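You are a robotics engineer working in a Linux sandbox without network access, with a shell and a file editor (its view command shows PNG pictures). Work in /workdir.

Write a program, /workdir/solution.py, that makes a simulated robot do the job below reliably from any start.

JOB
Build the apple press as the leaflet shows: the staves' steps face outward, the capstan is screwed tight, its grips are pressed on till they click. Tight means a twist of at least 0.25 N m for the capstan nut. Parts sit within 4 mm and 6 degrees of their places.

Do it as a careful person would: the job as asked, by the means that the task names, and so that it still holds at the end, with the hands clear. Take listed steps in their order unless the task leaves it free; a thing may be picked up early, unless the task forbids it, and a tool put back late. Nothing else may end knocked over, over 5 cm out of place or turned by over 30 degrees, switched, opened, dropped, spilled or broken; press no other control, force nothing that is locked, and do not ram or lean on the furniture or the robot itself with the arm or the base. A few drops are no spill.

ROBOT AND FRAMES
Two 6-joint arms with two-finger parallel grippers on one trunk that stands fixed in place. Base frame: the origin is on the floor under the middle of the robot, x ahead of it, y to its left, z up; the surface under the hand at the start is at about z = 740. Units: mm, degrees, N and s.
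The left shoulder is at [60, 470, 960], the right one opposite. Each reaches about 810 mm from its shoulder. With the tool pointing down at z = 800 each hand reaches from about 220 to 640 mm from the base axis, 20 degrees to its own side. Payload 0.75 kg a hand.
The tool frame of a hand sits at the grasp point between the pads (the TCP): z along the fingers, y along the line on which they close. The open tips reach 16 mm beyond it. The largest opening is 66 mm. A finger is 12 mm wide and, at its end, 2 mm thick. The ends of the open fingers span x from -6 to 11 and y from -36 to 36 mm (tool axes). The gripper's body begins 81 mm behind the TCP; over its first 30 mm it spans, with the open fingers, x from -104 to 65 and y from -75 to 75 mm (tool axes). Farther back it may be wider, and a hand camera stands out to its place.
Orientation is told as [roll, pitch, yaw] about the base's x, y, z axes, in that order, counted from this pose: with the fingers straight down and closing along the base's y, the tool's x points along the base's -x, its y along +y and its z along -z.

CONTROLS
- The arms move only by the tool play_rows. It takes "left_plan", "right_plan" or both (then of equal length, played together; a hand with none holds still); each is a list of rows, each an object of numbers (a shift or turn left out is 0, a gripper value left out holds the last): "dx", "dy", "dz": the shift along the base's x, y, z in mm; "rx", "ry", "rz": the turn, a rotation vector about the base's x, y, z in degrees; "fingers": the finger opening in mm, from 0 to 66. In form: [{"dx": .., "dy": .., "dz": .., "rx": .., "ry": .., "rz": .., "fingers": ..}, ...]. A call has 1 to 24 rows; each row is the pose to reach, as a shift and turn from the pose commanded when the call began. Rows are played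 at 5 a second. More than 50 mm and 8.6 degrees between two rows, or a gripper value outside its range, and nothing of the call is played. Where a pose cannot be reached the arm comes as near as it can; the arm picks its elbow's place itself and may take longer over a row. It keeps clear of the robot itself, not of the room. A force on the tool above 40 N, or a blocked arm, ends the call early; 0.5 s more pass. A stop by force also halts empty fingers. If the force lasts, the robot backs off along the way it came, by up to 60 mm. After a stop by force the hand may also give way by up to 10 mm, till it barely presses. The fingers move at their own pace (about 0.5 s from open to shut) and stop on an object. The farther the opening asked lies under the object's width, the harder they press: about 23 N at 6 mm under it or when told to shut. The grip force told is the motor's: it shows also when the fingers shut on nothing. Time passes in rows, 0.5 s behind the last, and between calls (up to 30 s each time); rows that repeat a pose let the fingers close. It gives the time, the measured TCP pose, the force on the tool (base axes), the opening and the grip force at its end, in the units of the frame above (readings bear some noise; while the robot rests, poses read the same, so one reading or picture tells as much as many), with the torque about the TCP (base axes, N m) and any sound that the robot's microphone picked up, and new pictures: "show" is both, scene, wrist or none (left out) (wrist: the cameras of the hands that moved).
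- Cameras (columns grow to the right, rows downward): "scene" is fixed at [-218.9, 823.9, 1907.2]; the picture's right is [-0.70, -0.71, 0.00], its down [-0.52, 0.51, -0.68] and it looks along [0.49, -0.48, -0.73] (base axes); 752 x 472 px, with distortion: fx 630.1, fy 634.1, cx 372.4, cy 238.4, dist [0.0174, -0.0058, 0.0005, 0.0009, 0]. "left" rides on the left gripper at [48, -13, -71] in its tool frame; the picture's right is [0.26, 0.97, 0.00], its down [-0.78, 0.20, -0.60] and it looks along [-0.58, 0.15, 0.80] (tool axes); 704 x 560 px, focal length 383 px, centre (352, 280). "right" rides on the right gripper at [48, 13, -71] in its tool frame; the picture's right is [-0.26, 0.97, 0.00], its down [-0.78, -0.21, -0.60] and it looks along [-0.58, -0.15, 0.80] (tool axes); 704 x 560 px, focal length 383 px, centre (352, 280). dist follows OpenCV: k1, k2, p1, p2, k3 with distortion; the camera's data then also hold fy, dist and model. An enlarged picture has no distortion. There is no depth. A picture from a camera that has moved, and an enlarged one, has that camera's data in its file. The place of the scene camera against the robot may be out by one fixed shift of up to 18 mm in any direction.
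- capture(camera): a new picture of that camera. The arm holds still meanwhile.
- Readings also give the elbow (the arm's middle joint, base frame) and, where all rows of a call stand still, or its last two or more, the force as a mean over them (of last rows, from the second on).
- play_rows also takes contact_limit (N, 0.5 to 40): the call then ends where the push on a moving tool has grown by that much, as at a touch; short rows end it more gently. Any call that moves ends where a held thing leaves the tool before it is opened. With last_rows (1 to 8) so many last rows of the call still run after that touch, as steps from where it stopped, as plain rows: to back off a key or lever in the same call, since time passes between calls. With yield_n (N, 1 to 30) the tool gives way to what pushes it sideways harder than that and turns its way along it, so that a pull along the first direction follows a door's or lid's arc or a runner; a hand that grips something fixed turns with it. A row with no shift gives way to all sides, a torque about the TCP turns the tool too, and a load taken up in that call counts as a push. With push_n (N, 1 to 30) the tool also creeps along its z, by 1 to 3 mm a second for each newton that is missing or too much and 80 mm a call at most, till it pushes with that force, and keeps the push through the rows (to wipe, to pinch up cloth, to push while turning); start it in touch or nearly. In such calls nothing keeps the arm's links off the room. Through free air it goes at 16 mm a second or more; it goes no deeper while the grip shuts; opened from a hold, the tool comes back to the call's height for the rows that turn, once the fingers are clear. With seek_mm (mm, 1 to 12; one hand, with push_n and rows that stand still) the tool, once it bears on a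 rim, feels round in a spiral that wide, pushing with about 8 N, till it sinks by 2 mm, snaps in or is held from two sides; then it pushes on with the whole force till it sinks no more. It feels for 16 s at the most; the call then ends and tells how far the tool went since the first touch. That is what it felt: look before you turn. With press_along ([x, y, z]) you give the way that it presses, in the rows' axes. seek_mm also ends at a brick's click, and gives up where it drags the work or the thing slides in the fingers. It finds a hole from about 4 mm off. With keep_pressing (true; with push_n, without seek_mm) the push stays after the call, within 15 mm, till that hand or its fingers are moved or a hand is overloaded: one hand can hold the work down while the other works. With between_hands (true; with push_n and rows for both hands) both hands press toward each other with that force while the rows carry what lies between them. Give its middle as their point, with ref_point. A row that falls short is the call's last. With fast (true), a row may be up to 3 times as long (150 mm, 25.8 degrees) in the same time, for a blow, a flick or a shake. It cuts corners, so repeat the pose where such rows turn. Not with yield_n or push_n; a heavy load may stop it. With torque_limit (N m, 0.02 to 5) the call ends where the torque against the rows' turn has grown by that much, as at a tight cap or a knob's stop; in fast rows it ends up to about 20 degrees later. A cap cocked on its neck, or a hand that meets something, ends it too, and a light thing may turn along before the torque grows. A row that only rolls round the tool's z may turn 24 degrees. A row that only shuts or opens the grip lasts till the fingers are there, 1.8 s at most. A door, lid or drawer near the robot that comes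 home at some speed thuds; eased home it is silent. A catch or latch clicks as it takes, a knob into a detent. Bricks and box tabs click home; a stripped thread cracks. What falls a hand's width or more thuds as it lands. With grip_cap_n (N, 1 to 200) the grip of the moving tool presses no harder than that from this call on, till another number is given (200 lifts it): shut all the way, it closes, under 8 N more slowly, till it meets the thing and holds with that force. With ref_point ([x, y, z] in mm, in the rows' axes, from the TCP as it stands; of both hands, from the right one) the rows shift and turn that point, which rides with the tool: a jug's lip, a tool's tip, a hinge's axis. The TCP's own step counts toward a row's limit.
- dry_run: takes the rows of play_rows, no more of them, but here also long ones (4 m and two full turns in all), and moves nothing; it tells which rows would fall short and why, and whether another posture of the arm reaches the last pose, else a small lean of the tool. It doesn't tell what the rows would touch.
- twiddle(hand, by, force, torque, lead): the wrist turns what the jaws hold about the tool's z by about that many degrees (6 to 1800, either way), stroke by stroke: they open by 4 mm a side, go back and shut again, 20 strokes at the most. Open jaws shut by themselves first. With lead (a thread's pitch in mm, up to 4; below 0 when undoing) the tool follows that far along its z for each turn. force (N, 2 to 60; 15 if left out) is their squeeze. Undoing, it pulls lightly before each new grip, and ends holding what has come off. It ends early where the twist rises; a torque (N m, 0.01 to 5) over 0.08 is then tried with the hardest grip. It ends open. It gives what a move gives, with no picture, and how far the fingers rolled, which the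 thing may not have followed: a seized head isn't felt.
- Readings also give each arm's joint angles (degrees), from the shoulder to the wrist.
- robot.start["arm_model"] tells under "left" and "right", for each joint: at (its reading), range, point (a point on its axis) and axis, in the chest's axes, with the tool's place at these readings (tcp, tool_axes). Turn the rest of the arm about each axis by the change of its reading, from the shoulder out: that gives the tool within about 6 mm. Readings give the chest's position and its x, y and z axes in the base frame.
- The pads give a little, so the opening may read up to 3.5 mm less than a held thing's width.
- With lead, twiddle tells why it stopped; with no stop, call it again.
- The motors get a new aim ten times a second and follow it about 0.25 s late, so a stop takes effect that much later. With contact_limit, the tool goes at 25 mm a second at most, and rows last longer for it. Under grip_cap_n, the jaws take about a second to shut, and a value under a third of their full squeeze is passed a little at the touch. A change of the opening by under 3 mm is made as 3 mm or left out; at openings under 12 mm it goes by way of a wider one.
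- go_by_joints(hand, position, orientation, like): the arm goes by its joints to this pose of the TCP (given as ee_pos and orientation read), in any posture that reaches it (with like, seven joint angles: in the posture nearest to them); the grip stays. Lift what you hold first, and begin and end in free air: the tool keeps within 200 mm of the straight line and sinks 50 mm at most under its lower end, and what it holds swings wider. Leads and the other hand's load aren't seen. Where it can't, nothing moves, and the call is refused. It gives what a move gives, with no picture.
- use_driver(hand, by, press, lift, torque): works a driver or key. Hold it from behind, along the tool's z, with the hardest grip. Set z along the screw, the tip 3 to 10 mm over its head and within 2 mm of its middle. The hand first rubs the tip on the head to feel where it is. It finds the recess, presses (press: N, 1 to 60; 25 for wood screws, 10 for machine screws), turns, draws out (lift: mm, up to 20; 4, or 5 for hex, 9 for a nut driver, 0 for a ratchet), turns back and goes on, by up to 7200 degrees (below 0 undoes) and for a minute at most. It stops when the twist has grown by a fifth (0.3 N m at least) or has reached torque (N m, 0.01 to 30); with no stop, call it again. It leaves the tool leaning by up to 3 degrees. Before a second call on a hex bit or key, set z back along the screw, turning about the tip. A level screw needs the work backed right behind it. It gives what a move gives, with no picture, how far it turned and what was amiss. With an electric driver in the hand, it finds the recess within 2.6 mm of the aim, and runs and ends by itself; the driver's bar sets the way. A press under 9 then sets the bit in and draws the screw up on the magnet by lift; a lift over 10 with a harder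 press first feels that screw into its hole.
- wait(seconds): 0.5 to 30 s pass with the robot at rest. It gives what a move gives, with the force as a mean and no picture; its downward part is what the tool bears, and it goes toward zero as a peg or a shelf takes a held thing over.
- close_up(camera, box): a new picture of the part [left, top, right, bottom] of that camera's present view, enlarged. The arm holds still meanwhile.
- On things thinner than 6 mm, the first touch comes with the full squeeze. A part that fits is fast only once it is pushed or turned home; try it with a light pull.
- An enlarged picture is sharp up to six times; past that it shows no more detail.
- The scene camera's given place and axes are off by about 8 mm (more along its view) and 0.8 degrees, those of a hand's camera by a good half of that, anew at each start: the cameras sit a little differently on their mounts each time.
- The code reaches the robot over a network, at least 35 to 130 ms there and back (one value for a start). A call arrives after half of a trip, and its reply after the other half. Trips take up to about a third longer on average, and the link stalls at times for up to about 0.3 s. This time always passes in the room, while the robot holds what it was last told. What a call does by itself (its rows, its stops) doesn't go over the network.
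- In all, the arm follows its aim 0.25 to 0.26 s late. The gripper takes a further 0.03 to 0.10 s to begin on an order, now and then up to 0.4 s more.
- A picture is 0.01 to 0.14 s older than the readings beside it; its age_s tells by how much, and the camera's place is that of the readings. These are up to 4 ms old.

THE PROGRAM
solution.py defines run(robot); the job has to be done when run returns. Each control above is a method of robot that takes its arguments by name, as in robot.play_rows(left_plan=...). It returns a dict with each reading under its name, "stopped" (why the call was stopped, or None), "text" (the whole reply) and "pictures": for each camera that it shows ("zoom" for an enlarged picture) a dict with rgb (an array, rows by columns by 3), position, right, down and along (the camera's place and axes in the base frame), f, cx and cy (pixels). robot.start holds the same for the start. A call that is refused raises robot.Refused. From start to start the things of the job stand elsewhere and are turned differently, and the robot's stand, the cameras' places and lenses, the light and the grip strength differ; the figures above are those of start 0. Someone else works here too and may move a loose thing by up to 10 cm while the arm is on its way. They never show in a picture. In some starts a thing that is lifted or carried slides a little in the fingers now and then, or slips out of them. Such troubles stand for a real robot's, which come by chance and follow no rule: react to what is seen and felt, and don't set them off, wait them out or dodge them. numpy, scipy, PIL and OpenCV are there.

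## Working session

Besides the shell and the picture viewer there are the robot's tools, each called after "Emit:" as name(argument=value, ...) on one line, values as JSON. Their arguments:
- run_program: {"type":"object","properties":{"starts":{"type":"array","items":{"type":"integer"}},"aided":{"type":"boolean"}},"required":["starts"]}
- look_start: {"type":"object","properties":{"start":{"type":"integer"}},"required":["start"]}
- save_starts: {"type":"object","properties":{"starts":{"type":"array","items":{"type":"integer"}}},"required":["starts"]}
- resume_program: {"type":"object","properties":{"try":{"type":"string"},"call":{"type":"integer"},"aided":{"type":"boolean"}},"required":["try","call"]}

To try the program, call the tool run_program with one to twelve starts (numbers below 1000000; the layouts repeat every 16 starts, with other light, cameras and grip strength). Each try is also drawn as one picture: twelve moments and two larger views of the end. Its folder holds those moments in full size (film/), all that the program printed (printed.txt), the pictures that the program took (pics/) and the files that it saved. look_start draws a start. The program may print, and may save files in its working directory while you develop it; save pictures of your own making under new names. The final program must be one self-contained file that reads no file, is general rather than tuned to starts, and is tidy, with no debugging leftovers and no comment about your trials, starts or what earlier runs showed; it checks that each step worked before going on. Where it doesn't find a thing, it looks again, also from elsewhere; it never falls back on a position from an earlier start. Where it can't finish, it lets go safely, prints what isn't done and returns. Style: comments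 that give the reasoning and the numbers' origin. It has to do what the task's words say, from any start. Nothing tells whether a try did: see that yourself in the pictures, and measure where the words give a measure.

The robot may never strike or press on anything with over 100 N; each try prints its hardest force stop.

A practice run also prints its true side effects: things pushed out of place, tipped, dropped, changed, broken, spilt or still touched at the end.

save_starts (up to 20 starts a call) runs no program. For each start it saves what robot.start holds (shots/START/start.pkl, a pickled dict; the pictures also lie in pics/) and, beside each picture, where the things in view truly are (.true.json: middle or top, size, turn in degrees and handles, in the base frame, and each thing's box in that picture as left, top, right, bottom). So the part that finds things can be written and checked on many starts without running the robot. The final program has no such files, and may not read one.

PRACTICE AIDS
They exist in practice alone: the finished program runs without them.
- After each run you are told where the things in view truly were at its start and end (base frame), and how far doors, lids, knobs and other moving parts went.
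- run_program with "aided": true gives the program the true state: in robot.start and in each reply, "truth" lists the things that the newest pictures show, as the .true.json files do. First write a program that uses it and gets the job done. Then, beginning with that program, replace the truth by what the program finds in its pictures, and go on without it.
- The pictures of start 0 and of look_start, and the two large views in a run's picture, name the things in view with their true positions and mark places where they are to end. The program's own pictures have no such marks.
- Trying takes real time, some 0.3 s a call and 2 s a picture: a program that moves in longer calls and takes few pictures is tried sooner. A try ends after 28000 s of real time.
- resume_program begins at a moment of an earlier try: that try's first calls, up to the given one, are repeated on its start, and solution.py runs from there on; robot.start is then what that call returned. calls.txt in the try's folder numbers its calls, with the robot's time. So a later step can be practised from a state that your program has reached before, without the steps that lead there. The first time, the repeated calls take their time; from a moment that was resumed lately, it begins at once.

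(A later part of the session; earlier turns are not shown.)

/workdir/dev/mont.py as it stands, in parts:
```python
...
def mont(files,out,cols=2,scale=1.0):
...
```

```bash
cd /workdir; cat dev/e0.py; cat dev/b3.py; cat dev/b5.py; cat dev/mont.py
```

```text
import sys;sys.path.insert(0,'/workdir/dev')
from k0 import *
import cv2
from scipy.optimize import least_squares
np.set_printoptions(precision=2,suppress=True,linewidth=200)
def px(p,Xc): return np.c_[p['cx']+p['f']*Xc[:,0]/Xc[:,2],p['cy']+p['f']*Xc[:,1]/Xc[:,2]]-0.5
def app(T,X): return X@T[:3,:3].T+T[:3,3]
def delta(x): return tf(Rot.from_rotvec(x[3:]).as_matrix(),x[:3])
def circ(r,z,n=64,c=(0,0)):
    a=(np.arange(n)+.5)*2*np.pi/n
    return np.c_[c[0]+r*np.cos(a),c[1]+r*np.sin(a),np.full(n,z)],np.c_[-np.sin(a),np.cos(a),0*a]
def octa(ap,z,half,n=6):
    P=[];T=[]
    for k in range(8):
        R=rz(k*np.pi/4)
        P.append(np.c_[np.full(n,ap),np.linspace(-half,half,n),np.full(n,z)]@R.T);T.append(np.tile(R[:,1],(n,1)))
    return np.vstack(P),np.vstack(T)
def search(p,img,T,P,Tn,sign,R,step=.5):
    """img single or multi channel. sign: + means brighter on the left of the tangent seen from above"""
    uv=px(p,app(T,P));t=px(p,app(T,P+Tn*.1))-uv;t/=np.linalg.norm(t,axis=1,keepdims=True)+1e-12
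    n=np.c_[t[:,1],-t[:,0]]
    s=np.arange(-R-1,R+1+1e-6,step)
    prof=0
    for o in(-1.5,0,1.5):
        g=(uv[:,None]+n[:,None]*s[None,:,None]+t[:,None]*o).astype(np.float32)
        prof=prof+cv2.remap(img,g[...,0],g[...,1],cv2.INTER_LINEAR,borderMode=cv2.BORDER_REPLICATE)/3
    k=int(round(.5/step)) or 1
    d=prof[:,2*k:]-prof[:,:-2*k];ss=s[k:-k]
    if d.ndim==3: d=np.linalg.norm(d,axis=2)
    else: d=np.where(sign[:,None]==0,np.abs(d),d*sign[:,None])
    w=d*np.exp(-.5*(ss/R)**2)
    pk=np.zeros_like(d,bool);pk[:,1:-1]=(d[:,1:-1]>=d[:,2:])&(d[:,1:-1]>d[:,:-2])
    i=np.clip(np.argmax(w*pk,1),1,len(ss)-2);a=np.arange(len(P))
    l,m,r=d[a,i-1],d[a,i],d[a,i+1]
    off=ss[i]+step*np.clip(.5*(l-r)/(l-2*m+r-1e-9),-1,1)
    H,W=img.shape[:2];q=uv+n*off[:,None]
    good=pk[a,i]&(q[:,0]>2)&(q[:,0]<W-3)&(q[:,1]>2)&(q[:,1]<H-3)
    return q,n,m*good,off
def fitpose(p,img,T,model,Rs,thr,prior=None,mask=None):
    for R in Rs:
        P,Tn,sg=model(T)[:3]
        q,n,m,off=search(p,img,T,P,Tn,sg,R,step=.5 if R<8 else 1)
        g=m>thr
        if mask is not None: g&=mask[np.clip(q[:,1].astype(int),0,mask.shape[0]-1),np.clip(q[:,0].astype(int),0,mask.shape[1]-1)]
        sc=max(.3,R/5)
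        def f(x):
            r=((px(p,app(T@delta(x),P[g]))-q[g])*n[g]).sum(1)/sc
            return np.r_[r,x*np.array([.05]*3+[10]*3)*(1 if prior is None else prior)]
        o=least_squares(f,np.zeros(6),loss='cauchy',x_scale=[1,1,1,.01,.01,.01],max_nfev=10);T=T@delta(o.x)
    return T,dict(q=q,n=n,g=g,r=o.fun[:-6]*sc)
def draw(p,T,P,col=(0,255,0),im=None,s=1):
    if im is None: im=cv2.resize(p['rgb'][...,::-1],None,fx=s,fy=s,interpolation=cv2.INTER_CUBIC)
    for u,v in (px(p,app(T,P))+.5)*s-.5:
        if abs(u)<5000 and abs(v)<5000: cv2.circle(im,(int(u*16),int(v*16)),12,col,-1,cv2.LINE_AA,4)
    return im
def lookup(p,T,u,v,z):
    C=inv(T);d=C[:3,:3]@np.array([(u-p['cx'])/p['f'],(v-p['cy'])/p['f'],1]);return C[:3,3]+d*(z-C[2,3])/d[2]
from e0 import *
from mont import mont
from scipy.sparse import lil_matrix
V=pickle.load(open('tmp/b2.pkl','rb'))
X0=dict(z1=-.3,r2=94,a3=78,z3=2,a4=74.5,a4b=72,z4b=0,a5b=60,z5b=0,a5=58.5,a6=56.5,zb=-22,rs=6)
names=list(X0);x0=np.array(list(X0.values()),float)
def model(x,T):
    d=dict(zip(names,x));c=inv(T)[:3,3]
    out=[]
    def add(PT,sg,side=0,lim=0,ref=None):
        P,Tn=PT;N=np.cross(Tn,[0,0,1]);v=c-ref[0] if ref else c-P;v/=np.linalg.norm(v,axis=1,keepdims=True)
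        k=((v*N).sum(1)*side>lim) if side else np.ones(len(P),bool)
        out.append((P[k],Tn[k],np.full(k.sum(),sg)))
    c0=circ(100,0);o0=octa(70,0,16)
    add(circ(100,d['z1']),1,-1,.05,c0);add(circ(d['r2'],0),-1);add(octa(d['a3'],d['z3'],27),1)
    add(octa(d['a4'],d['z3'],16),-1,1,.55,o0);add(octa(d['a4b'],d['z4b'],16),-1,-1,-.3,o0)
    add(octa(d['a5b'],d['z5b'],16),1,1,-.3,o0);add(octa(d['a5'],d['z3'],16),1,-1,.55,o0);add(octa(d['a6'],d['z3'],19),-1)
    a=np.arctan2(c[1],c[0]);b=np.arccos(6/np.hypot(*c[:2]));z=np.linspace(0,90,12)
    for s in(1,-1): out.append((np.c_[np.full(12,d['rs']*np.cos(a+s*b)),np.full(12,d['rs']*np.sin(a+s*b)),z],np.tile([0,0,1.*s],(12,1)),np.zeros(12)))
    return [np.concatenate([o[i] for o in out]) for i in range(3)]
def prep(p):
    a=cv2.GaussianBlur(p['rgb'].astype(np.float32),(0,0),.7)
    red=np.clip((a[...,0]-a[...,2])/(a[...,0]+a[...,2]+20),-.2,.4)
    fing=cv2.morphologyEx(((a.max(2)<70)&(red<.1)).astype(np.uint8),cv2.MORPH_OPEN,np.ones((15,15)))
    return a[...,0]/150,red,cv2.dilate(fing,np.ones((9,9)))==0
x=x0.copy();rng=np.random.default_rng(0)
for l in V: l['prep']=prep(l['pic'])
def ev(l,T,Rs):
    k=l['pic']['f']/383
    t,i=fitpose(l['pic'],l['prep'][0],T,lambda T:model(x,T),[r*k for r in Rs],.03,mask=l['prep'][2],prior=.3)
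    return (np.abs(i['r'])<.6*k).sum(),t,i
for it in range(5):
    M=[];sc=[]
    for j,l in enumerate(V):
        best=ev(l,l['T'] if l['tag']=='base' else V[j-1]['T'],[3,2,1.5])
        if best[0]<130 and it in(0,2):
            for k in range(25):
                r=ev(l,best[1]@delta(rng.normal(size=6)*[3,3,3,.04,.04,.04]),[8,5,3,2])
                if r[0]>best[0]:best=r
        l['T']=best[1];M.append(best[2]);sc.append(int(best[0]))
    use=[j for j in range(len(V)) if sc[j]>110];n=len(x)
    for j in use:
        l=V[j];P,Tn,sg=model(x,l['T']);q,nn,m,off=search(l['pic'],l['prep'][0],l['T'],P,Tn,sg,2*l['pic']['f']/383)
        mk=l['prep'][2];M[j]=dict(q=q,n=nn,g=(m>.03)&mk[np.clip(q[:,1].astype(int),0,559),np.clip(q[:,0].astype(int),0,703)])
    def f(y):
        return np.concatenate([((px(V[j]['pic'],app(V[j]['T']@delta(y[n+6*k:n+6+6*k]),model(y[:n],V[j]['T'])[0][M[j]['g']]))-M[j]['q'][M[j]['g']])*M[j]['n'][M[j]['g']]).sum(1) for k,j in enumerate(use)]+[(y[:n]-x0)*.1])
    ns=np.cumsum([0]+[M[j]['g'].sum() for j in use]);S=lil_matrix((ns[-1]+n,n+6*len(use)));S[:,:n]=1
    for j in range(len(use)):S[ns[j]:ns[j+1],n+6*j:n+6+6*j]=1
    o=least_squares(f,np.r_[x,np.zeros(6*len(use))],jac_sparsity=S,loss='cauchy',f_scale=.5,x_scale='jac',max_nfev=8)
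    x=o.x[:n]
    for k,j in enumerate(use): V[j]['T']=V[j]['T']@delta(o.x[n+6*k:n+6+6*k])
    print(dict(zip(names,x.round(2).tolist())),np.median(np.abs(o.fun)))
print(sc)
for l,s in zip(V,sc): l['score']=s
mont([draw(l['pic'],l['T'],model(x,l['T'])[0]) for l in V if l['tag']=='basez'][:6],'tmp/m.png',3,.9)
pickle.dump([{k:v for k,v in l.items() if k!='prep'} for l in V],open('tmp/b3.pkl','wb'))
from e0 import *
V=[l for l in pickle.load(open('tmp/b3.pkl','rb')) if l['tag']=='base' and l['score']>130]
for l in V:
    h=l['cam'];Tr=tf(rpy(l['state'][h+'_orientation']),l['state'][h+'_ee_pos'])
    l['M']=inv(Tr)@camT(l['pic']);l['q']=ik(h,Tr)
    l['side']=np.clip((ik(h,l['cmd'][h])-l['q'])/D-[0,-1.15,-.5,0,0,0],-.2,.2)/.2
Ms={h:np.mean([l['M'] for l in V if l['cam']==h],0) for h in SH}
Ms={h:tf(np.array([[.2558*s,-.7755,-.5772],[.9667,.2052*s,.1527*s],[0,-.5971,.8022]]),(48.2,-13*s,-71.2)) for h,s in(('left',1),('right',-1))}
for l in V: l['q']=ik(l['cam'],camT(l['pic'])@inv(Ms[l['cam']]))
for h in []: print(h,Ms[h].round(4).tolist(),np.std([l['M'] for l in V if l['cam']==h],0).max())
def grav(h,q,m=(0.8,0.35,0.4,0.75)):
    T,P,A=fk(h,q,True);E,W=P[2],P[3]
    cs=[(P[1]+(E-P[1])*.7,m[0],1),(E+(W-E)*.35,m[1],2),(E+(W-E)*.85,m[2],3),(W+T[:3,2]*85-T[:3,0]*8,m[3],5)]
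    return np.array([sum(np.cross(c-P[j],[0,0,-9.81e-3*ms])@A[j] for c,ms,k in cs if k>=j) for j in range(6)])
for l in V:l['g']=grav(l['cam'],l['q'])
def run(flags):
    def f(x):
        B=tf(rz(x[3]*D),x[:3]+[490,40,810]);r=[]
        for l in V:
            h=l['cam'];y=x[10:].reshape(2,-1)[int(h=='right')]
            dq=y[:6]*D
            if 'g' in flags: dq=dq+y[12:18]*l['g']*D
            if 'b' in flags: dq=dq+y[18:24]*l['side']*D
            if 's' in flags: dq=dq+y[24:30]*np.tanh(l['g']/.05)*D
            if 'k' in flags: dq=dq+y[30:36]*l['q']*D
            C=fk(h,l['q']+dq)@Ms[h]@delta(y[6:12]*[1,1,1,D,D,D])
            if 'm' in flags: C=tf(p=SH[h])@delta(y[36:42]*[1,1,1,D,D,D])@tf(p=-SH[h])@C
            Tm=l['T'].copy();Tm[:3,3]*=1+x[4]/100
            E=inv(Tm)@inv(C)@B
            r.append(np.r_[E[:3,3],rv(E[:3,:3])/D*4])
        return np.r_[np.ravel(r),x*.02]
    o=least_squares(f,np.zeros(10+84),method='lm',max_nfev=1000);o=least_squares(f,o.x,loss='soft_l1',f_scale=.3,max_nfev=6)
    r=o.fun[:-94].reshape(-1,6)/[1,1,1,4,4,4]
    print(flags,'rms',r.std(0),'base',o.x[:5])
    for y in o.x[10:].reshape(2,-1): print('  off',y[:6],'cam',y[6:12],*[(k,y[12+6*i:18+6*i]) for i,k in enumerate('gbskm') if k in flags])
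    return r
for fl in['','g','gb','gs','gk','gm']: r=run(fl)
import sys,cv2,numpy as np
def mont(files,out,cols=2,scale=1.0):
    ims=[cv2.imread(f) if isinstance(f,str) else f for f in files]
    H=max(i.shape[0] for i in ims);W=max(i.shape[1] for i in ims)
    o=[]
    for f,i in zip(files,ims):
        c=np.zeros((H,W,3),np.uint8);c[:i.shape[0],:i.shape[1]]=i
        if scale!=1: c=cv2.resize(c,None,fx=scale,fy=scale,interpolation=cv2.INTER_AREA)
        if isinstance(f,str): cv2.putText(c,f.split('/')[-1][:-4],(4,16),0,0.5,(0,255,255),1)
        o.append(c)
    while len(o)%cols: o.append(o[0]*0)
    cv2.imwrite(out,np.vstack([np.hstack(o[i:i+cols]) for i in range(0,len(o),cols)]))
if __name__=='__main__':
    mont(sys.argv[3:],'/workdir/tmp/m.png',int(sys.argv[1]),float(sys.argv[2]))
```

View /workdir/start0/pics/000_scene.png

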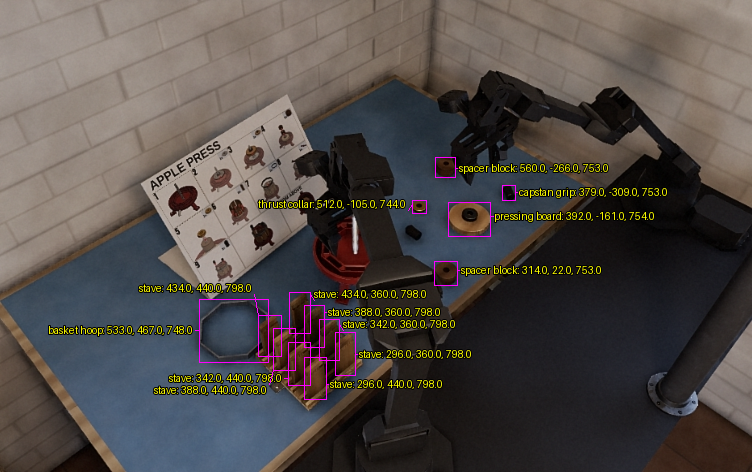

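```bash
cd /workdir; python3 -c "
import pickle
for r in ['005','007']:
    L=pickle.load(open(f'runs/{r}_start1/log.pkl','rb'))
    for i,l in enumerate(L): print(r,i,l['tag'],l['cam'],l['box'], [round(x) for x in l['pic']['position']], round(l['pic']['f']))
"; ls runs/00{2,3,4,6}_start1/ runs/00{2,3,4,6}_start1/pics; cat shots/1/pics/*scene*.true.json | head -80
```

```text
005 0 strainer_full right None [295, -205, 947] 383
005 1 strainer right [np.float64(216.15295687559146), np.float64(27.405280151165414), np.float64(492.0789579781091), np.float64(246.891871937259)] [295, -205, 946] 975
005 2 strainer_side_full right None [368, -41, 865] 383
005 3 strainer_side right [np.float64(250.03930014520705), np.float64(169.13250554199809), np.float64(520.6079133535684), np.float64(384.35753877592197)] [368, -41, 865] 996
005 4 board_full right None [293, -344, 962] 383
005 5 board right [np.float64(213.4624961164379), np.float64(54.356100212802644), np.float64(480.0397403736887), np.float64(266.4061808719794)] [293, -344, 962] 1010
005 6 board_side_full right None [361, -184, 868] 383
005 7 board_side right [np.float64(253.44348411464378), np.float64(175.64379193419484), np.float64(525.0616958283433), np.float64(391.7037330700922)] [361, -184, 868] 992
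005 8 spacer_full right None [433, -112, 953] 383
005 9 spacer right [np.float64(273.50548342908627), np.float64(89.9735463254617), np.float64(438.91148703004905), np.float64(221.54650373531842)] [433, -112, 953] 1626
005 10 spacer_side_full right None [327, -113, 849] 383
005 11 spacer_side right [np.float64(298.7308870233861), np.float64(195.3350826110975), np.float64(481.6918972713354), np.float64(340.8722498537845)] [327, -113, 849] 1470
005 12 collar_full right None [488, -80, 972] 383
005 13 collar right [np.float64(326.29093749196), np.float64(135.36428488214287), np.float64(444.29093749196), np.float64(229.22792124577924)] [489, -80, 973] 2283
005 14 collar_side_full right None [468, -71, 842] 383
005 15 collar_side right [np.float64(327.6981314100334), np.float64(218.4064849355909), np.float64(467.0010673646142), np.float64(329.21563853582563)] [468, -71, 842] 1933
005 16 nut_full right None [525, -403, 969] 383
005 17 nut right [np.float64(179.73812981474921), np.float64(5.287275201968242), np.float64(506.8714000438674), np.float64(265.50692197513047)] [525, -403, 969] 822
005 18 nut_side_full right None [428, -406, 857] 383
005 19 nut_side right [np.float64(196.61380054429122), np.float64(117.37892510765172), np.float64(578.3130584210758), np.float64(421.00333478236666)] [428, -406, 857] 706
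005 20 grip_full right None [495, -287, 955] 383
005 21 grip right [np.float64(283.472011992901), np.float64(65.95664898557806), np.float64(429.062147263243), np.float64(181.76698385971366)] [495, -287, 955] 1848
005 22 grip_side_full right None [389, -284, 853] 383
005 23 grip_side right [np.float64(306.7559055618814), np.float64(203.71020111748183), np.float64(465.8873590512286), np.float64(330.29203912037167)] [389, -284, 853] 1697
005 24 stave_side_full left None [329, 525, 903] 383
005 25 stave_side left [np.float64(161.89048998183722), np.float64(152.0637014747036), np.float64(468.69133820864823), np.float64(396.1098307460305)] [329, 525, 903] 879
005 26 stave_side_top left [np.float64(237.49834682808495), np.float64(279.5801082428542), np.float64(373.21199400243887), np.float64(387.5341457679085)] [329, 525, 903] 1984
005 27 stave_side_bot left [np.float64(265.85380285634886), np.float64(169.91630891577643), np.float64(383.85380285634886), np.float64(263.7799452794128)] [329, 525, 903] 2283
005 28 hoop_full left None [514, 358, 973] 383
005 29 hoop left [np.float64(166.0921891874846), np.float64(38.319223231984964), np.float64(487.3597651451297), np.float64(293.8729768346572)] [514, 358, 973] 838
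005 30 base_side_full left None [488, 262, 928] 383
005 31 base_side left [np.float64(57.001153485616555), np.float64(156.23341200142303), np.float64(481.34383740784654), np.float64(493.77872875774233)] [488, 261, 928] 635
005 32 spindle_side left [np.float64(177.00065817670867), np.float64(359.0085895340411), np.float64(320.4623096143894), np.float64(473.1258122685599)] [488, 261, 928] 1882
005 33 base_top_full left None [432, 130, 1080] 383
005 34 base_top left [np.float64(88.11537257326947), np.float64(0.0), np.float64(412.6157711805845), np.float64(258.12531707400063)] [432, 130, 1081] 830
007 0 grip0_66_full left None [368, 286, 1059] 383
007 1 grip0_66 left [np.float64(118.75555194023633), np.float64(207.17023437389182), np.float64(465.81209345804), np.float64(483.2379378539629)] [368, 286, 1059] 778
007 2 grip-45_66_full left None [368, 286, 1059] 383
007 3 grip-45_66 left [np.float64(118.38163534132141), np.float64(206.91559869017073), np.float64(465.6097103814001), np.float64(483.1197492902333)] [368, 286, 1059] 775
007 4 grip-90_66_full left None [368, 286, 1059] 383
007 5 grip-90_66 left [np.float64(118.07471917056364), np.float64(206.85052764597467), np.float64(465.4619085811694), np.float64(483.1812464953201)] [368, 286, 1059] 778
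007 6 grip-90_0_full left None [368, 286, 1059] 383
007 7 grip-90_0 left [np.float64(118.01255762788688), np.float64(207.0681819426103), np.float64(465.29738968217987), np.float64(483.31748016761605)] [368, 286, 1059] 778
007 8 grip0_0_full left None [368, 286, 1059] 383
007 9 grip0_0 left [np.float64(117.6185205330136), np.float64(207.14737805277133), np.float64(465.05222998209786), np.float64(483.51510147817925)] [368, 286, 1059] 775
007 10 grip90_0_full left None [368, 286, 1058] 383
007 11 grip90_0 left [np.float64(117.39811031385065), np.float64(207.30586973915456), np.float64(464.89605900236336), np.float64(483.7246925595624)] [368, 286, 1058] 775
007 12 grip90_66_full left None [368, 286, 1058] 383
007 13 grip90_66 left [np.float64(117.238386899461), np.float64(207.36073948544575), np.float64(464.8107191476039), np.float64(483.8387310464685)] [368, 286, 1058] 775
007 14 grip170_30_full left None [369, 285, 1058] 383
007 15 grip170_30 left [np.float64(116.76565348778846), np.float64(207.24408820342302), np.float64(464.5918727324123), np.float64(483.9240353298283)] [369, 285, 1058] 775
runs/002_start1/:
pics

runs/002_start1/pics:
000_left.json
000_left.png
000_right.json
000_right.png
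000_scene.json
000_scene.png

runs/003_start1/:
calls.txt
film
film.png
pics
printed.txt
solution.py

runs/003_start1/pics:
000_left.json
000_left.png
000_right.json
000_right.png
000_scene.json
000_scene.png
001_zoom.json
001_zoom.png
002_zoom.json
002_zoom.png
003_zoom.json
003_zoom.png
004_zoom.json
004_zoom.png
005_zoom.json
005_zoom.png
006_zoom.json
006_zoom.png
007_left.json
007_left.png
008_right.json
008_right.png

runs/004_start1/:
calls.txt
film
film.png
log.pkl
pics
printed.txt
solution.py

runs/004_start1/pics:
000_left.json
000_left.png
000_right.json
000_right.png
000_scene.json
000_scene.png
004_left.json
004_left.png
050_left.json
050_left.png
054_left.json
054_left.png
058_left.json
058_left.png
061_left.json
061_left.png

runs/006_start1/:
calls.txt
film
film.png
pics
printed.txt
solution.py

runs/006_start1/pics:
000_left.json
000_left.png
000_right.json
000_right.png
000_scene.json
000_scene.png
006_left.json
006_left.png
007_zoom.json
007_zoom.png
010_left.json
010_left.png
012_zoom.json
012_zoom.png
015_left.json
015_left.png
016_zoom.json
016_zoom.png
020_left.json
020_left.png
021_zoom.json
021_zoom.png
{"time_s": 0.0, "things": [{"name": "strainer plate", "centre": [353.0, -217.0, 747.0], "size": [106.0, 101.0, 14.0], "yaw": -139.0, "tilt": 0, "foot_top_z": [740.0, 754.0], "box": [470, 212, 523, 256]}, {"name": "pressing board", "centre": [347.0, -362.0, 754.0], "size": [106.0, 101.0, 28.0], "yaw": -173.0, "tilt": 0, "foot_top_z": [740.0, 768.0], "box": [527, 182, 579, 226]}, {"name": "spacer block", "centre": [305.0, 79.0, 753.0], "size": [52.0, 49.0, 26.0], "yaw": -66.0, "tilt": 0, "foot_top_z": [740.0, 766.0], "box": [374, 306, 402, 337]}, {"name": "spacer block", "centre": [489.0, -124.0, 753.0], "size": [52.0, 49.0, 26.0], "yaw": 9.0, "tilt":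 0, "foot_top_z": [740.0, 766.0], "box": [409, 191, 434, 218]}, {"name": "thrust collar", "centre": [634.0, -80.0, 744.0], "size": [38.0, 36.0, 9.0], "yaw": -45.0, "tilt": 0, "foot_top_z": [740.0, 749.0], "box": [358, 162, 375, 178]}, {"name": "stave", "centre": [296.0, 340.0, 798.0], "size": [40.0, 11.0, 105.0], "yaw": -90.0, "tilt": 0, "foot_top_z": [746.0, 851.0], "box": [245, 371, 275, 409]}, {"name": "stave", "centre": [296.0, 260.0, 798.0], "size": [40.0, 11.0, 105.0], "yaw": -90.0, "tilt": 0, "foot_top_z": [746.0, 851.0], "box": [286, 346, 316, 384]}, {"name": "stave", "centre": [342.0, 340.0, 798.0], "size": [40.0, 11.0, 105.0], "yaw": -90.0, "tilt": 0, "foot_top_z": [746.0, 851.0], "box": [233, 347, 262, 381]}, {"name": "stave", "centre": [342.0, 260.0, 798.0], "size": [40.0, 11.0, 105.0], "yaw": -90.0, "tilt": 0, "foot_top_z": [746.0, 851.0], "box": [273, 324, 302, 363]}, {"name": "stave", "centre": [388.0, 340.0, 798.0], "size": [40.0, 11.0, 105.0], "yaw": -90.0, "tilt": 0, "foot_top_z": [746.0, 851.0], "box": [229, 325, 249, 358]}, {"name": "stave", "centre": [388.0, 260.0, 798.0], "size": [40.0, 11.0, 105.0], "yaw": -90.0, "tilt": 0, "foot_top_z": [746.0, 851.0], "box": [260, 302, 289, 342]}, {"name": "stave", "centre": [434.0, 340.0, 798.0], "size": [40.0, 11.0, 105.0], "yaw": -90.0, "tilt": 0, "foot_top_z": [746.0, 851.0]}, {"name": "stave", "centre": [434.0, 260.0, 798.0], "size": [40.0, 11.0, 105.0], "yaw": -90.0, "tilt": 0, "foot_top_z": [746.0, 851.0], "box": [248, 282, 277, 322]}, {"name": "basket hoop", "centre": [591.0, 371.0, 748.0], "size": [145.0, 145.0, 16.0], "yaw": 53.0, "tilt": 0, "foot_top_z": [740.0, 756.0], "box": [137, 247, 203, 318]}, {"name": "capstan nut", "centre": [590.0, -417.0, 757.0], "size": [146.0, 29.0, 34.0], "yaw": -87.0, "tilt":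 0, "foot_top_z": [740.0, 774.0], "box": [474, 110, 513, 136]}, {"name": "capstan grip", "centre": [553.0, -298.0, 753.0], "size": [26.0, 26.0, 40.0], "yaw": 17.0, "tilt": 88, "foot_top_z": [739.0, 766.0], "box": [459, 143, 478, 160]}]}
```

```bash
cd /workdir; python3 -c "
import pickle,sys
sys.path.insert(0,'dev')
from mont import mont
L=pickle.load(open('runs/005_start1/log.pkl','rb'))
mont([L[i]['pic']['rgb'][...,::-1] for i in (1,3,5,7,9,11,13,15,17,19,21,23)],'tmp/m.png',4,.7)
mont([L[i]['pic']['rgb'][...,::-1] for i in (24,25,26,27,29,31,32,34)],'tmp/m2.png',4,.7)
mont(['runs/003_start1/pics/00%d_zoom.png'%i for i in range(1,7)],'tmp/m3.png',3,.85)
"
```

```text
(no output)
```

View /workdir/tmp/m.png

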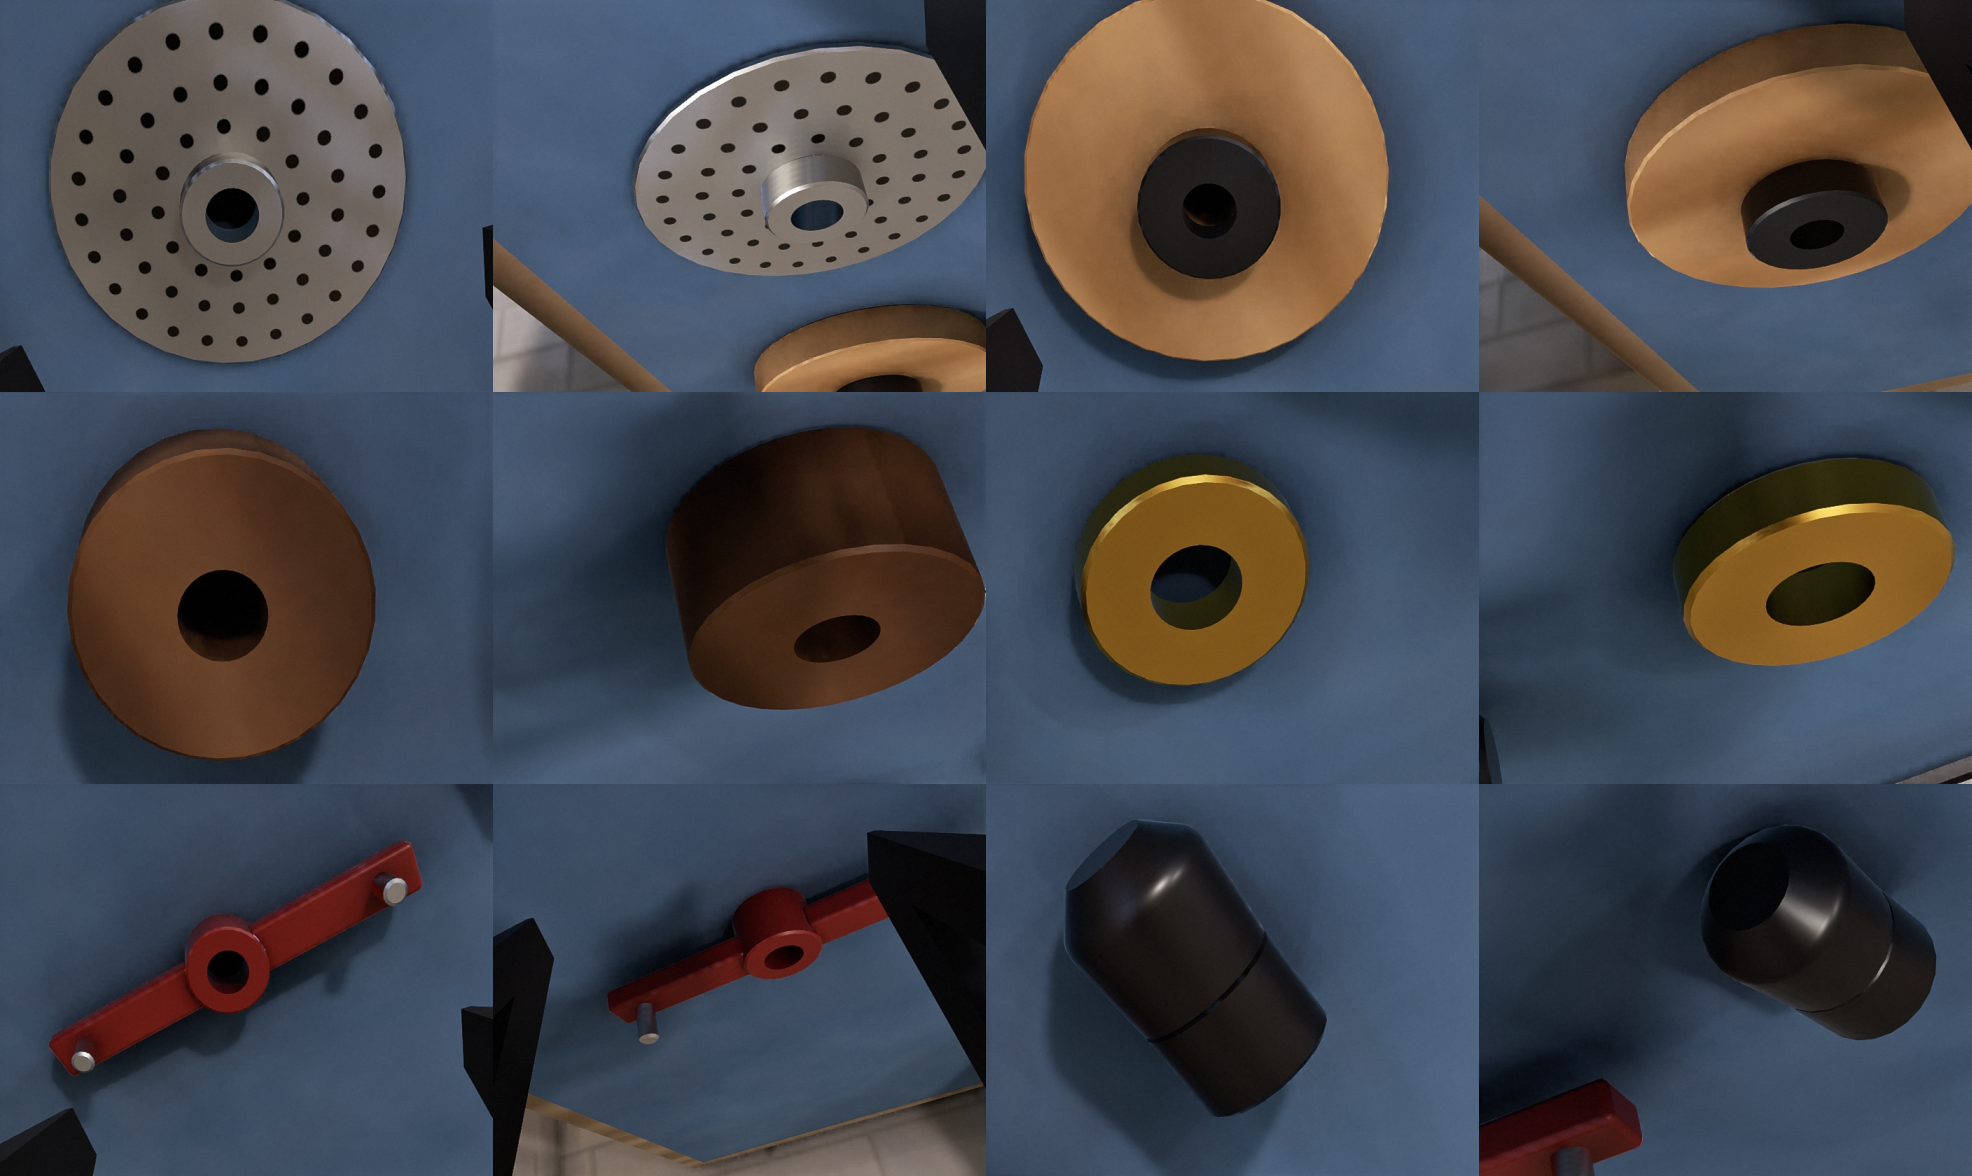

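View /workdir/tmp/m2.png

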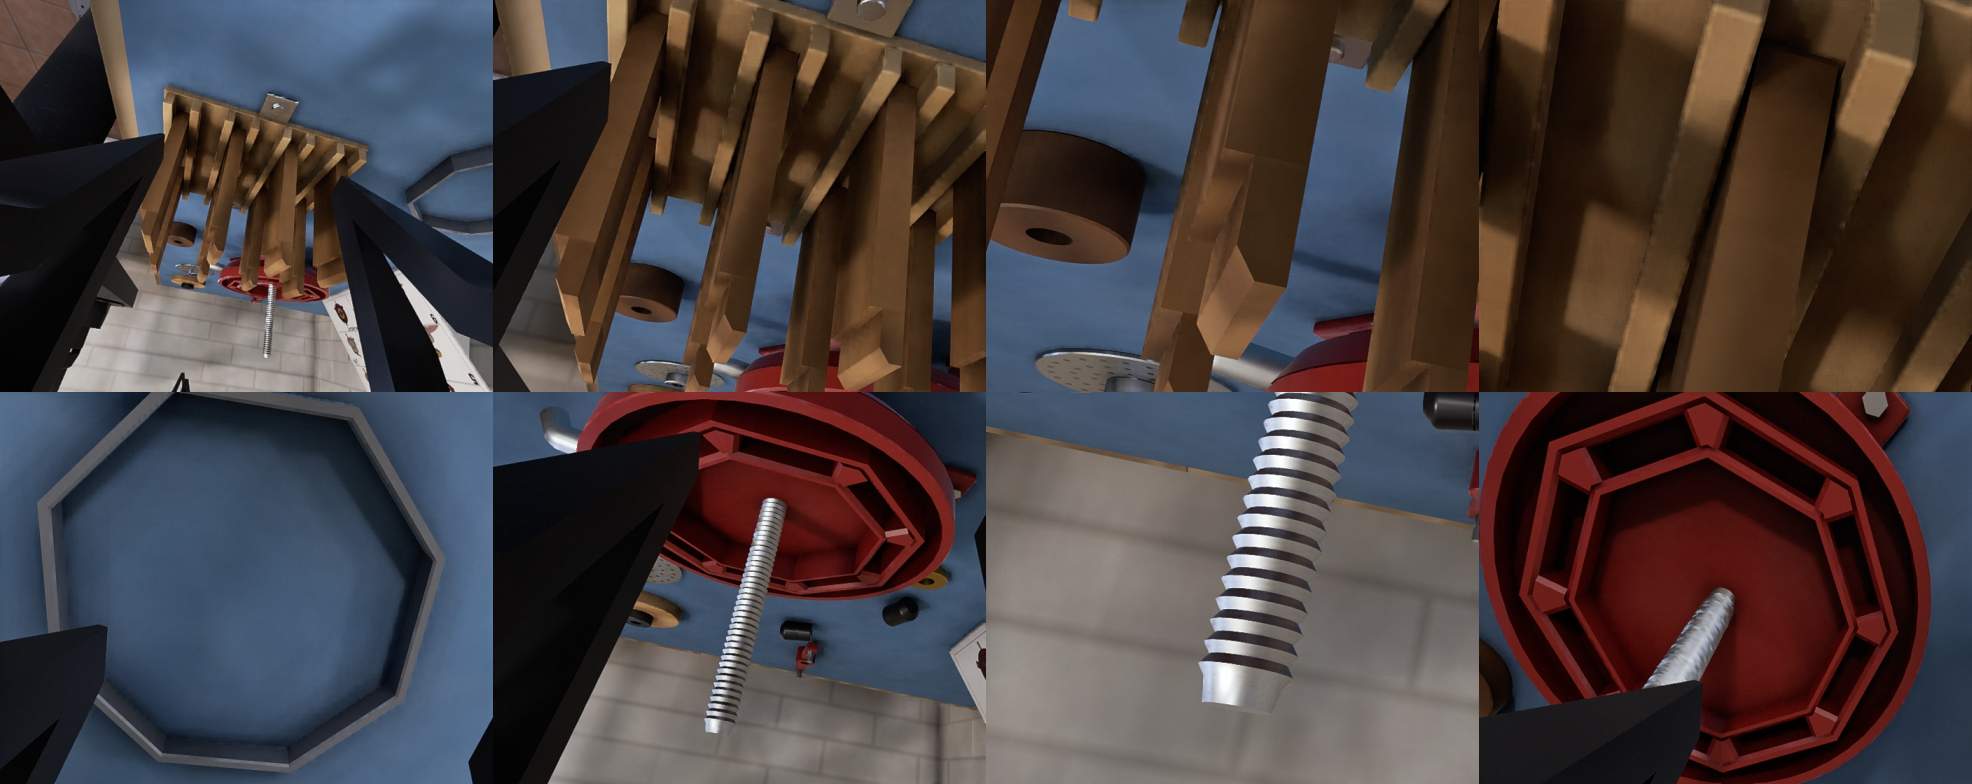

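View /workdir/tmp/m3.png

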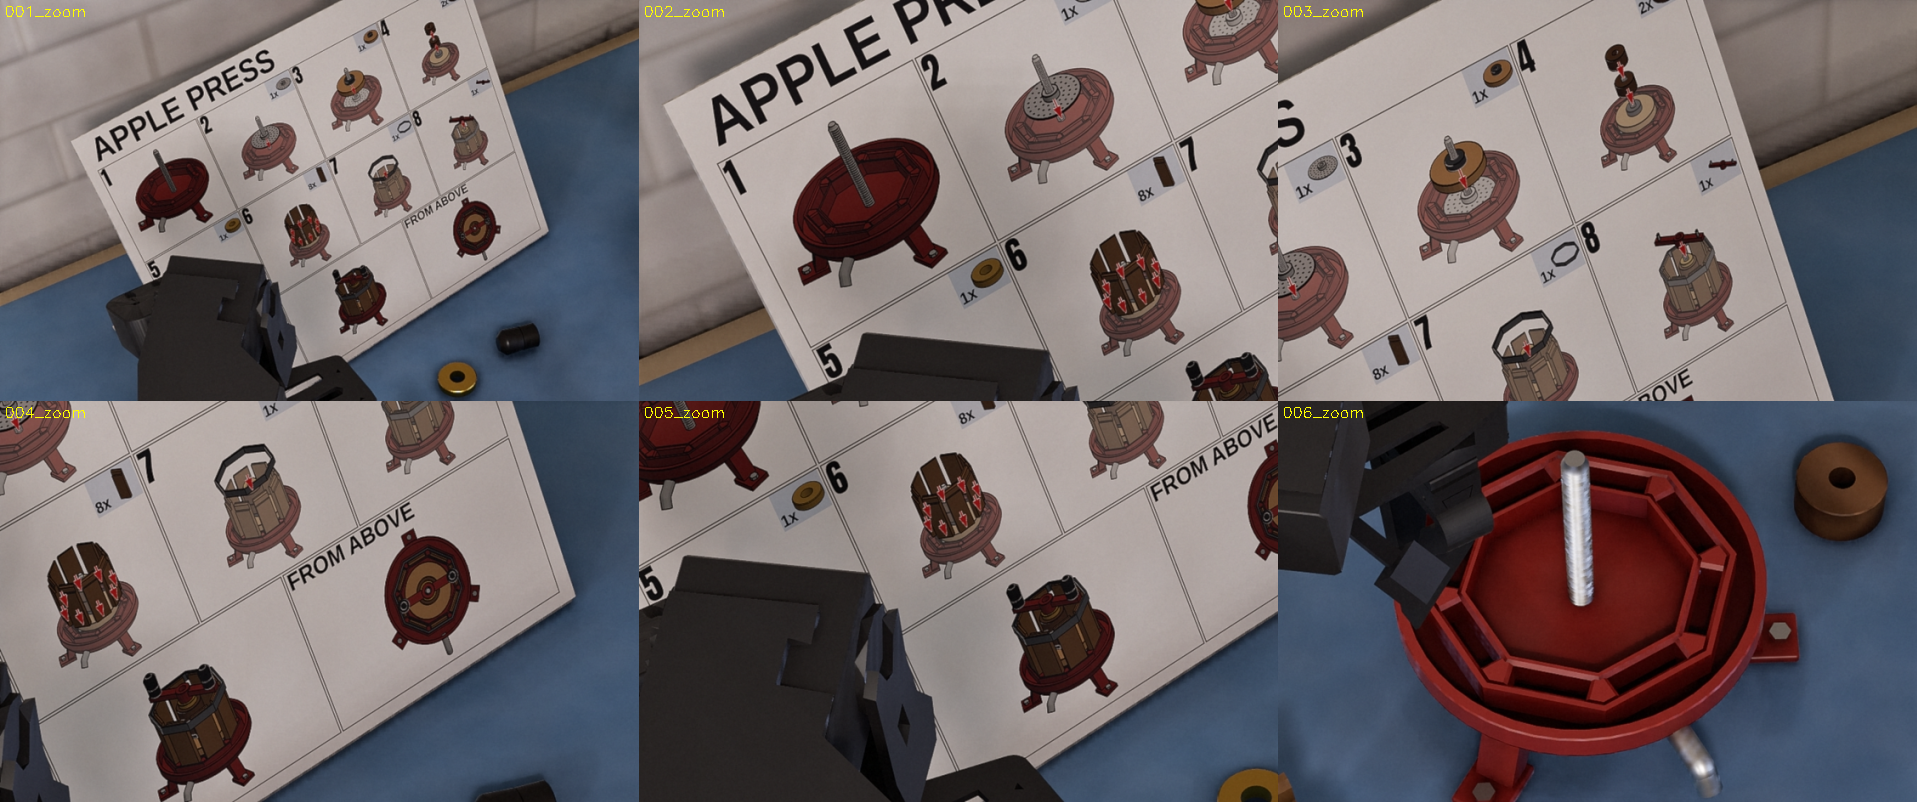

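```bash
cd /workdir; python3 -c "
import pickle,numpy as np
np.set_printoptions(precision=2,suppress=True,linewidth=200)
s=pickle.load(open('shots/0/start.pkl','rb'))
print([k for k in s]); print(s['arm_model']['left']); print(s['pictures']['left'].keys(), s['pictures']['scene'].keys())
for i in range(16):
    s=pickle.load(open(f'shots/{i}/start.pkl','rb'))
    m=s['arm_model']
    J=lambda h:(m[h]['joints'] if 'joints' in m[h] else m[h])
    print(i,s['chest position'],np.array(s['chest axes'])[0],s['left_ee_pos'],s['right_ee_pos'],J('left')[1]['point'],round(s['pictures']['left']['f'],1),round(s['pictures']['right']['f'],1))
"; cat solution.py | tail -40
```

```text
['stopped', 'text', 'time', 'left_ee_pos', 'left_orientation', 'left_contact_force', 'left_ft_torque', 'left_finger_gap', 'left_grasp_force', 'left_joint angles', 'left_elbow', 'right_ee_pos', 'right_orientation', 'right_contact_force', 'right_ft_torque', 'right_finger_gap', 'right_grasp_force', 'right_joint angles', 'right_elbow', 'chest position', 'chest axes', 'pictures', 'arm_model']
{'at': [30.2, -7.31, 0.0, 96.2, -0.01, 91.74, 30.05], 'range': [[-175.0, 175.0], [-104.0, 70.0], [0.0, 0.0], [2.0, 178.0], [-175.0, 175.0], [-105.0, 126.0], [-175.0, 175.0]], 'point': [[60.0, 470.0, -48.0], [60.0, 470.0, 0.0], [60.0, 470.0, 0.0], [78.1, 459.5, 305.1], [250.9, 358.9, 309.0], [337.3, 308.6, 311.0], [336.3, 309.2, 206.2]], 'axis': [[0.0, 0.0, -1.0], [0.503, 0.8643, 0.0], [0.0, 0.0, 0.0], [0.503, 0.8643, 0.0], [-0.8642, 0.5029, -0.0194], [0.503, 0.8643, 0.0001], [0.0095, -0.0056, 0.9999]], 'slides': [False, False, False, False, False, False, False], 'tcp': [335.5, 309.8, 111.2], 'tool_axes': [[-1.0, 0.0016, 0.0087], [0.0017, 1.0, 0.0056], [-0.0087, 0.0056, -0.9999]]}
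dict_keys(['position', 'right', 'down', 'along', 'f', 'cx', 'cy', 'age_s', 'rgb']) dict_keys(['position', 'right', 'down', 'along', 'f', 'cx', 'cy', 'fy', 'dist', 'model', 'age_s', 'rgb'])
        for k in range(0,len(Ts),24):
            C=s.cmd[h];rows=[]
            for T in Ts[k:k+24]:
                row=dict(zip(['dx','dy','dz','rx','ry','rz'],map(float,np.r_[T[:3,3]-C[:3,3],rv(T[:3,:3]@C[:3,:3].T)/D])))
                if fingers is not None: row['fingers']=fingers
                rows.append(row)
            r=s.upd(s.r.play_rows(**{h+'_plan':rows},**kw)); s.cmd[h]=T
            s.mlog.append(dict(h=h,path=Ts[k:k+24],T=s.T(h),state=dict(s.last)))
            if r['stopped']: print('stopped',r['stopped']);break
        return r
    def jmove(s,h,q,hold=0,**kw):
        q0=ik(h,s.cmd[h]);n=1
        while True:
            Ts=[fk(h,q0+(q-q0)*i/n) for i in range(n+1)]
            if all(np.linalg.norm(a[:3,3]-b[:3,3])<45 and np.linalg.norm(rv(a[:3,:3]@b[:3,:3].T))<8*D for a,b in zip(Ts,Ts[1:])):break
            n+=1
        return s.play(h,Ts[1:]+Ts[-1:]*hold,**kw)
    def shot(s,cam,box=None,tag=''):
        r=s.r.capture(camera=cam) if box is None else s.r.close_up(camera=cam,box=[int(round(b)) for b in box])
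        p=list(r['pictures'].values())[0]
        s.log.append(dict(tag=tag,cam=cam,box=box,pic=p,state=dict(s.last),truth=r.get('truth'),cmd=dict(s.cmd)))
        return p
    def save(s): pickle.dump((s.log,s.mlog),open('log.pkl','wb'))
def run(robot):
    a=A(robot);h='left'
    def wait(t):
        a.upd(robot.wait(seconds=t));a.mlog.append(dict(h=h,path=[a.cmd[h]],T=a.T(h),state=dict(a.last),wait=t))
    q=ik(h,tool((650,200,930),-10,35))
    a.jmove(h,q);wait(1);wait(3);wait(10)
    st=np.array([.05,.2,.15,.15,.15,.15])*D
    for s,n in((1,18),(-1,24),(1,20)):
        for i in range(n):
            q=q+st*s;a.play(h,[fk(h,q)])
        wait(1);wait(3);wait(10)
    # moves of different speed, with and without held rows
    for sp,hold in((1,0),(1,3),(3,0),(3,3),(8,0),(8,3)):
        for s in(-1,1,-1,1):
            dq=np.array([2,4,-4,3,3,3])*D*s
            a.play(h,[fk(h,q+dq*i/sp) for i in list(range(1,sp+1))+[sp]*hold]);q=q+dq
    a.save()Traceback (most recent call last):
  File "<string>", line 10, in <module>
    print(i,s['chest position'],np.array(s['chest axes'])[0],s['left_ee_pos'],s['right_ee_pos'],J('left')[1]['point'],round(s['pictures']['left']['f'],1),round(s['pictures']['right']['f'],1))
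                                                                                                ~~~~~~~~~^^^
KeyError: 1
```

```bash
cd /workdir; python3 dev/mont.py 4 0.62 shots/{0,1,2,3,4,5,6,7,8,9,10,11,12,13,14,15}/pics/*scene.png
```

```text
(no output)
```

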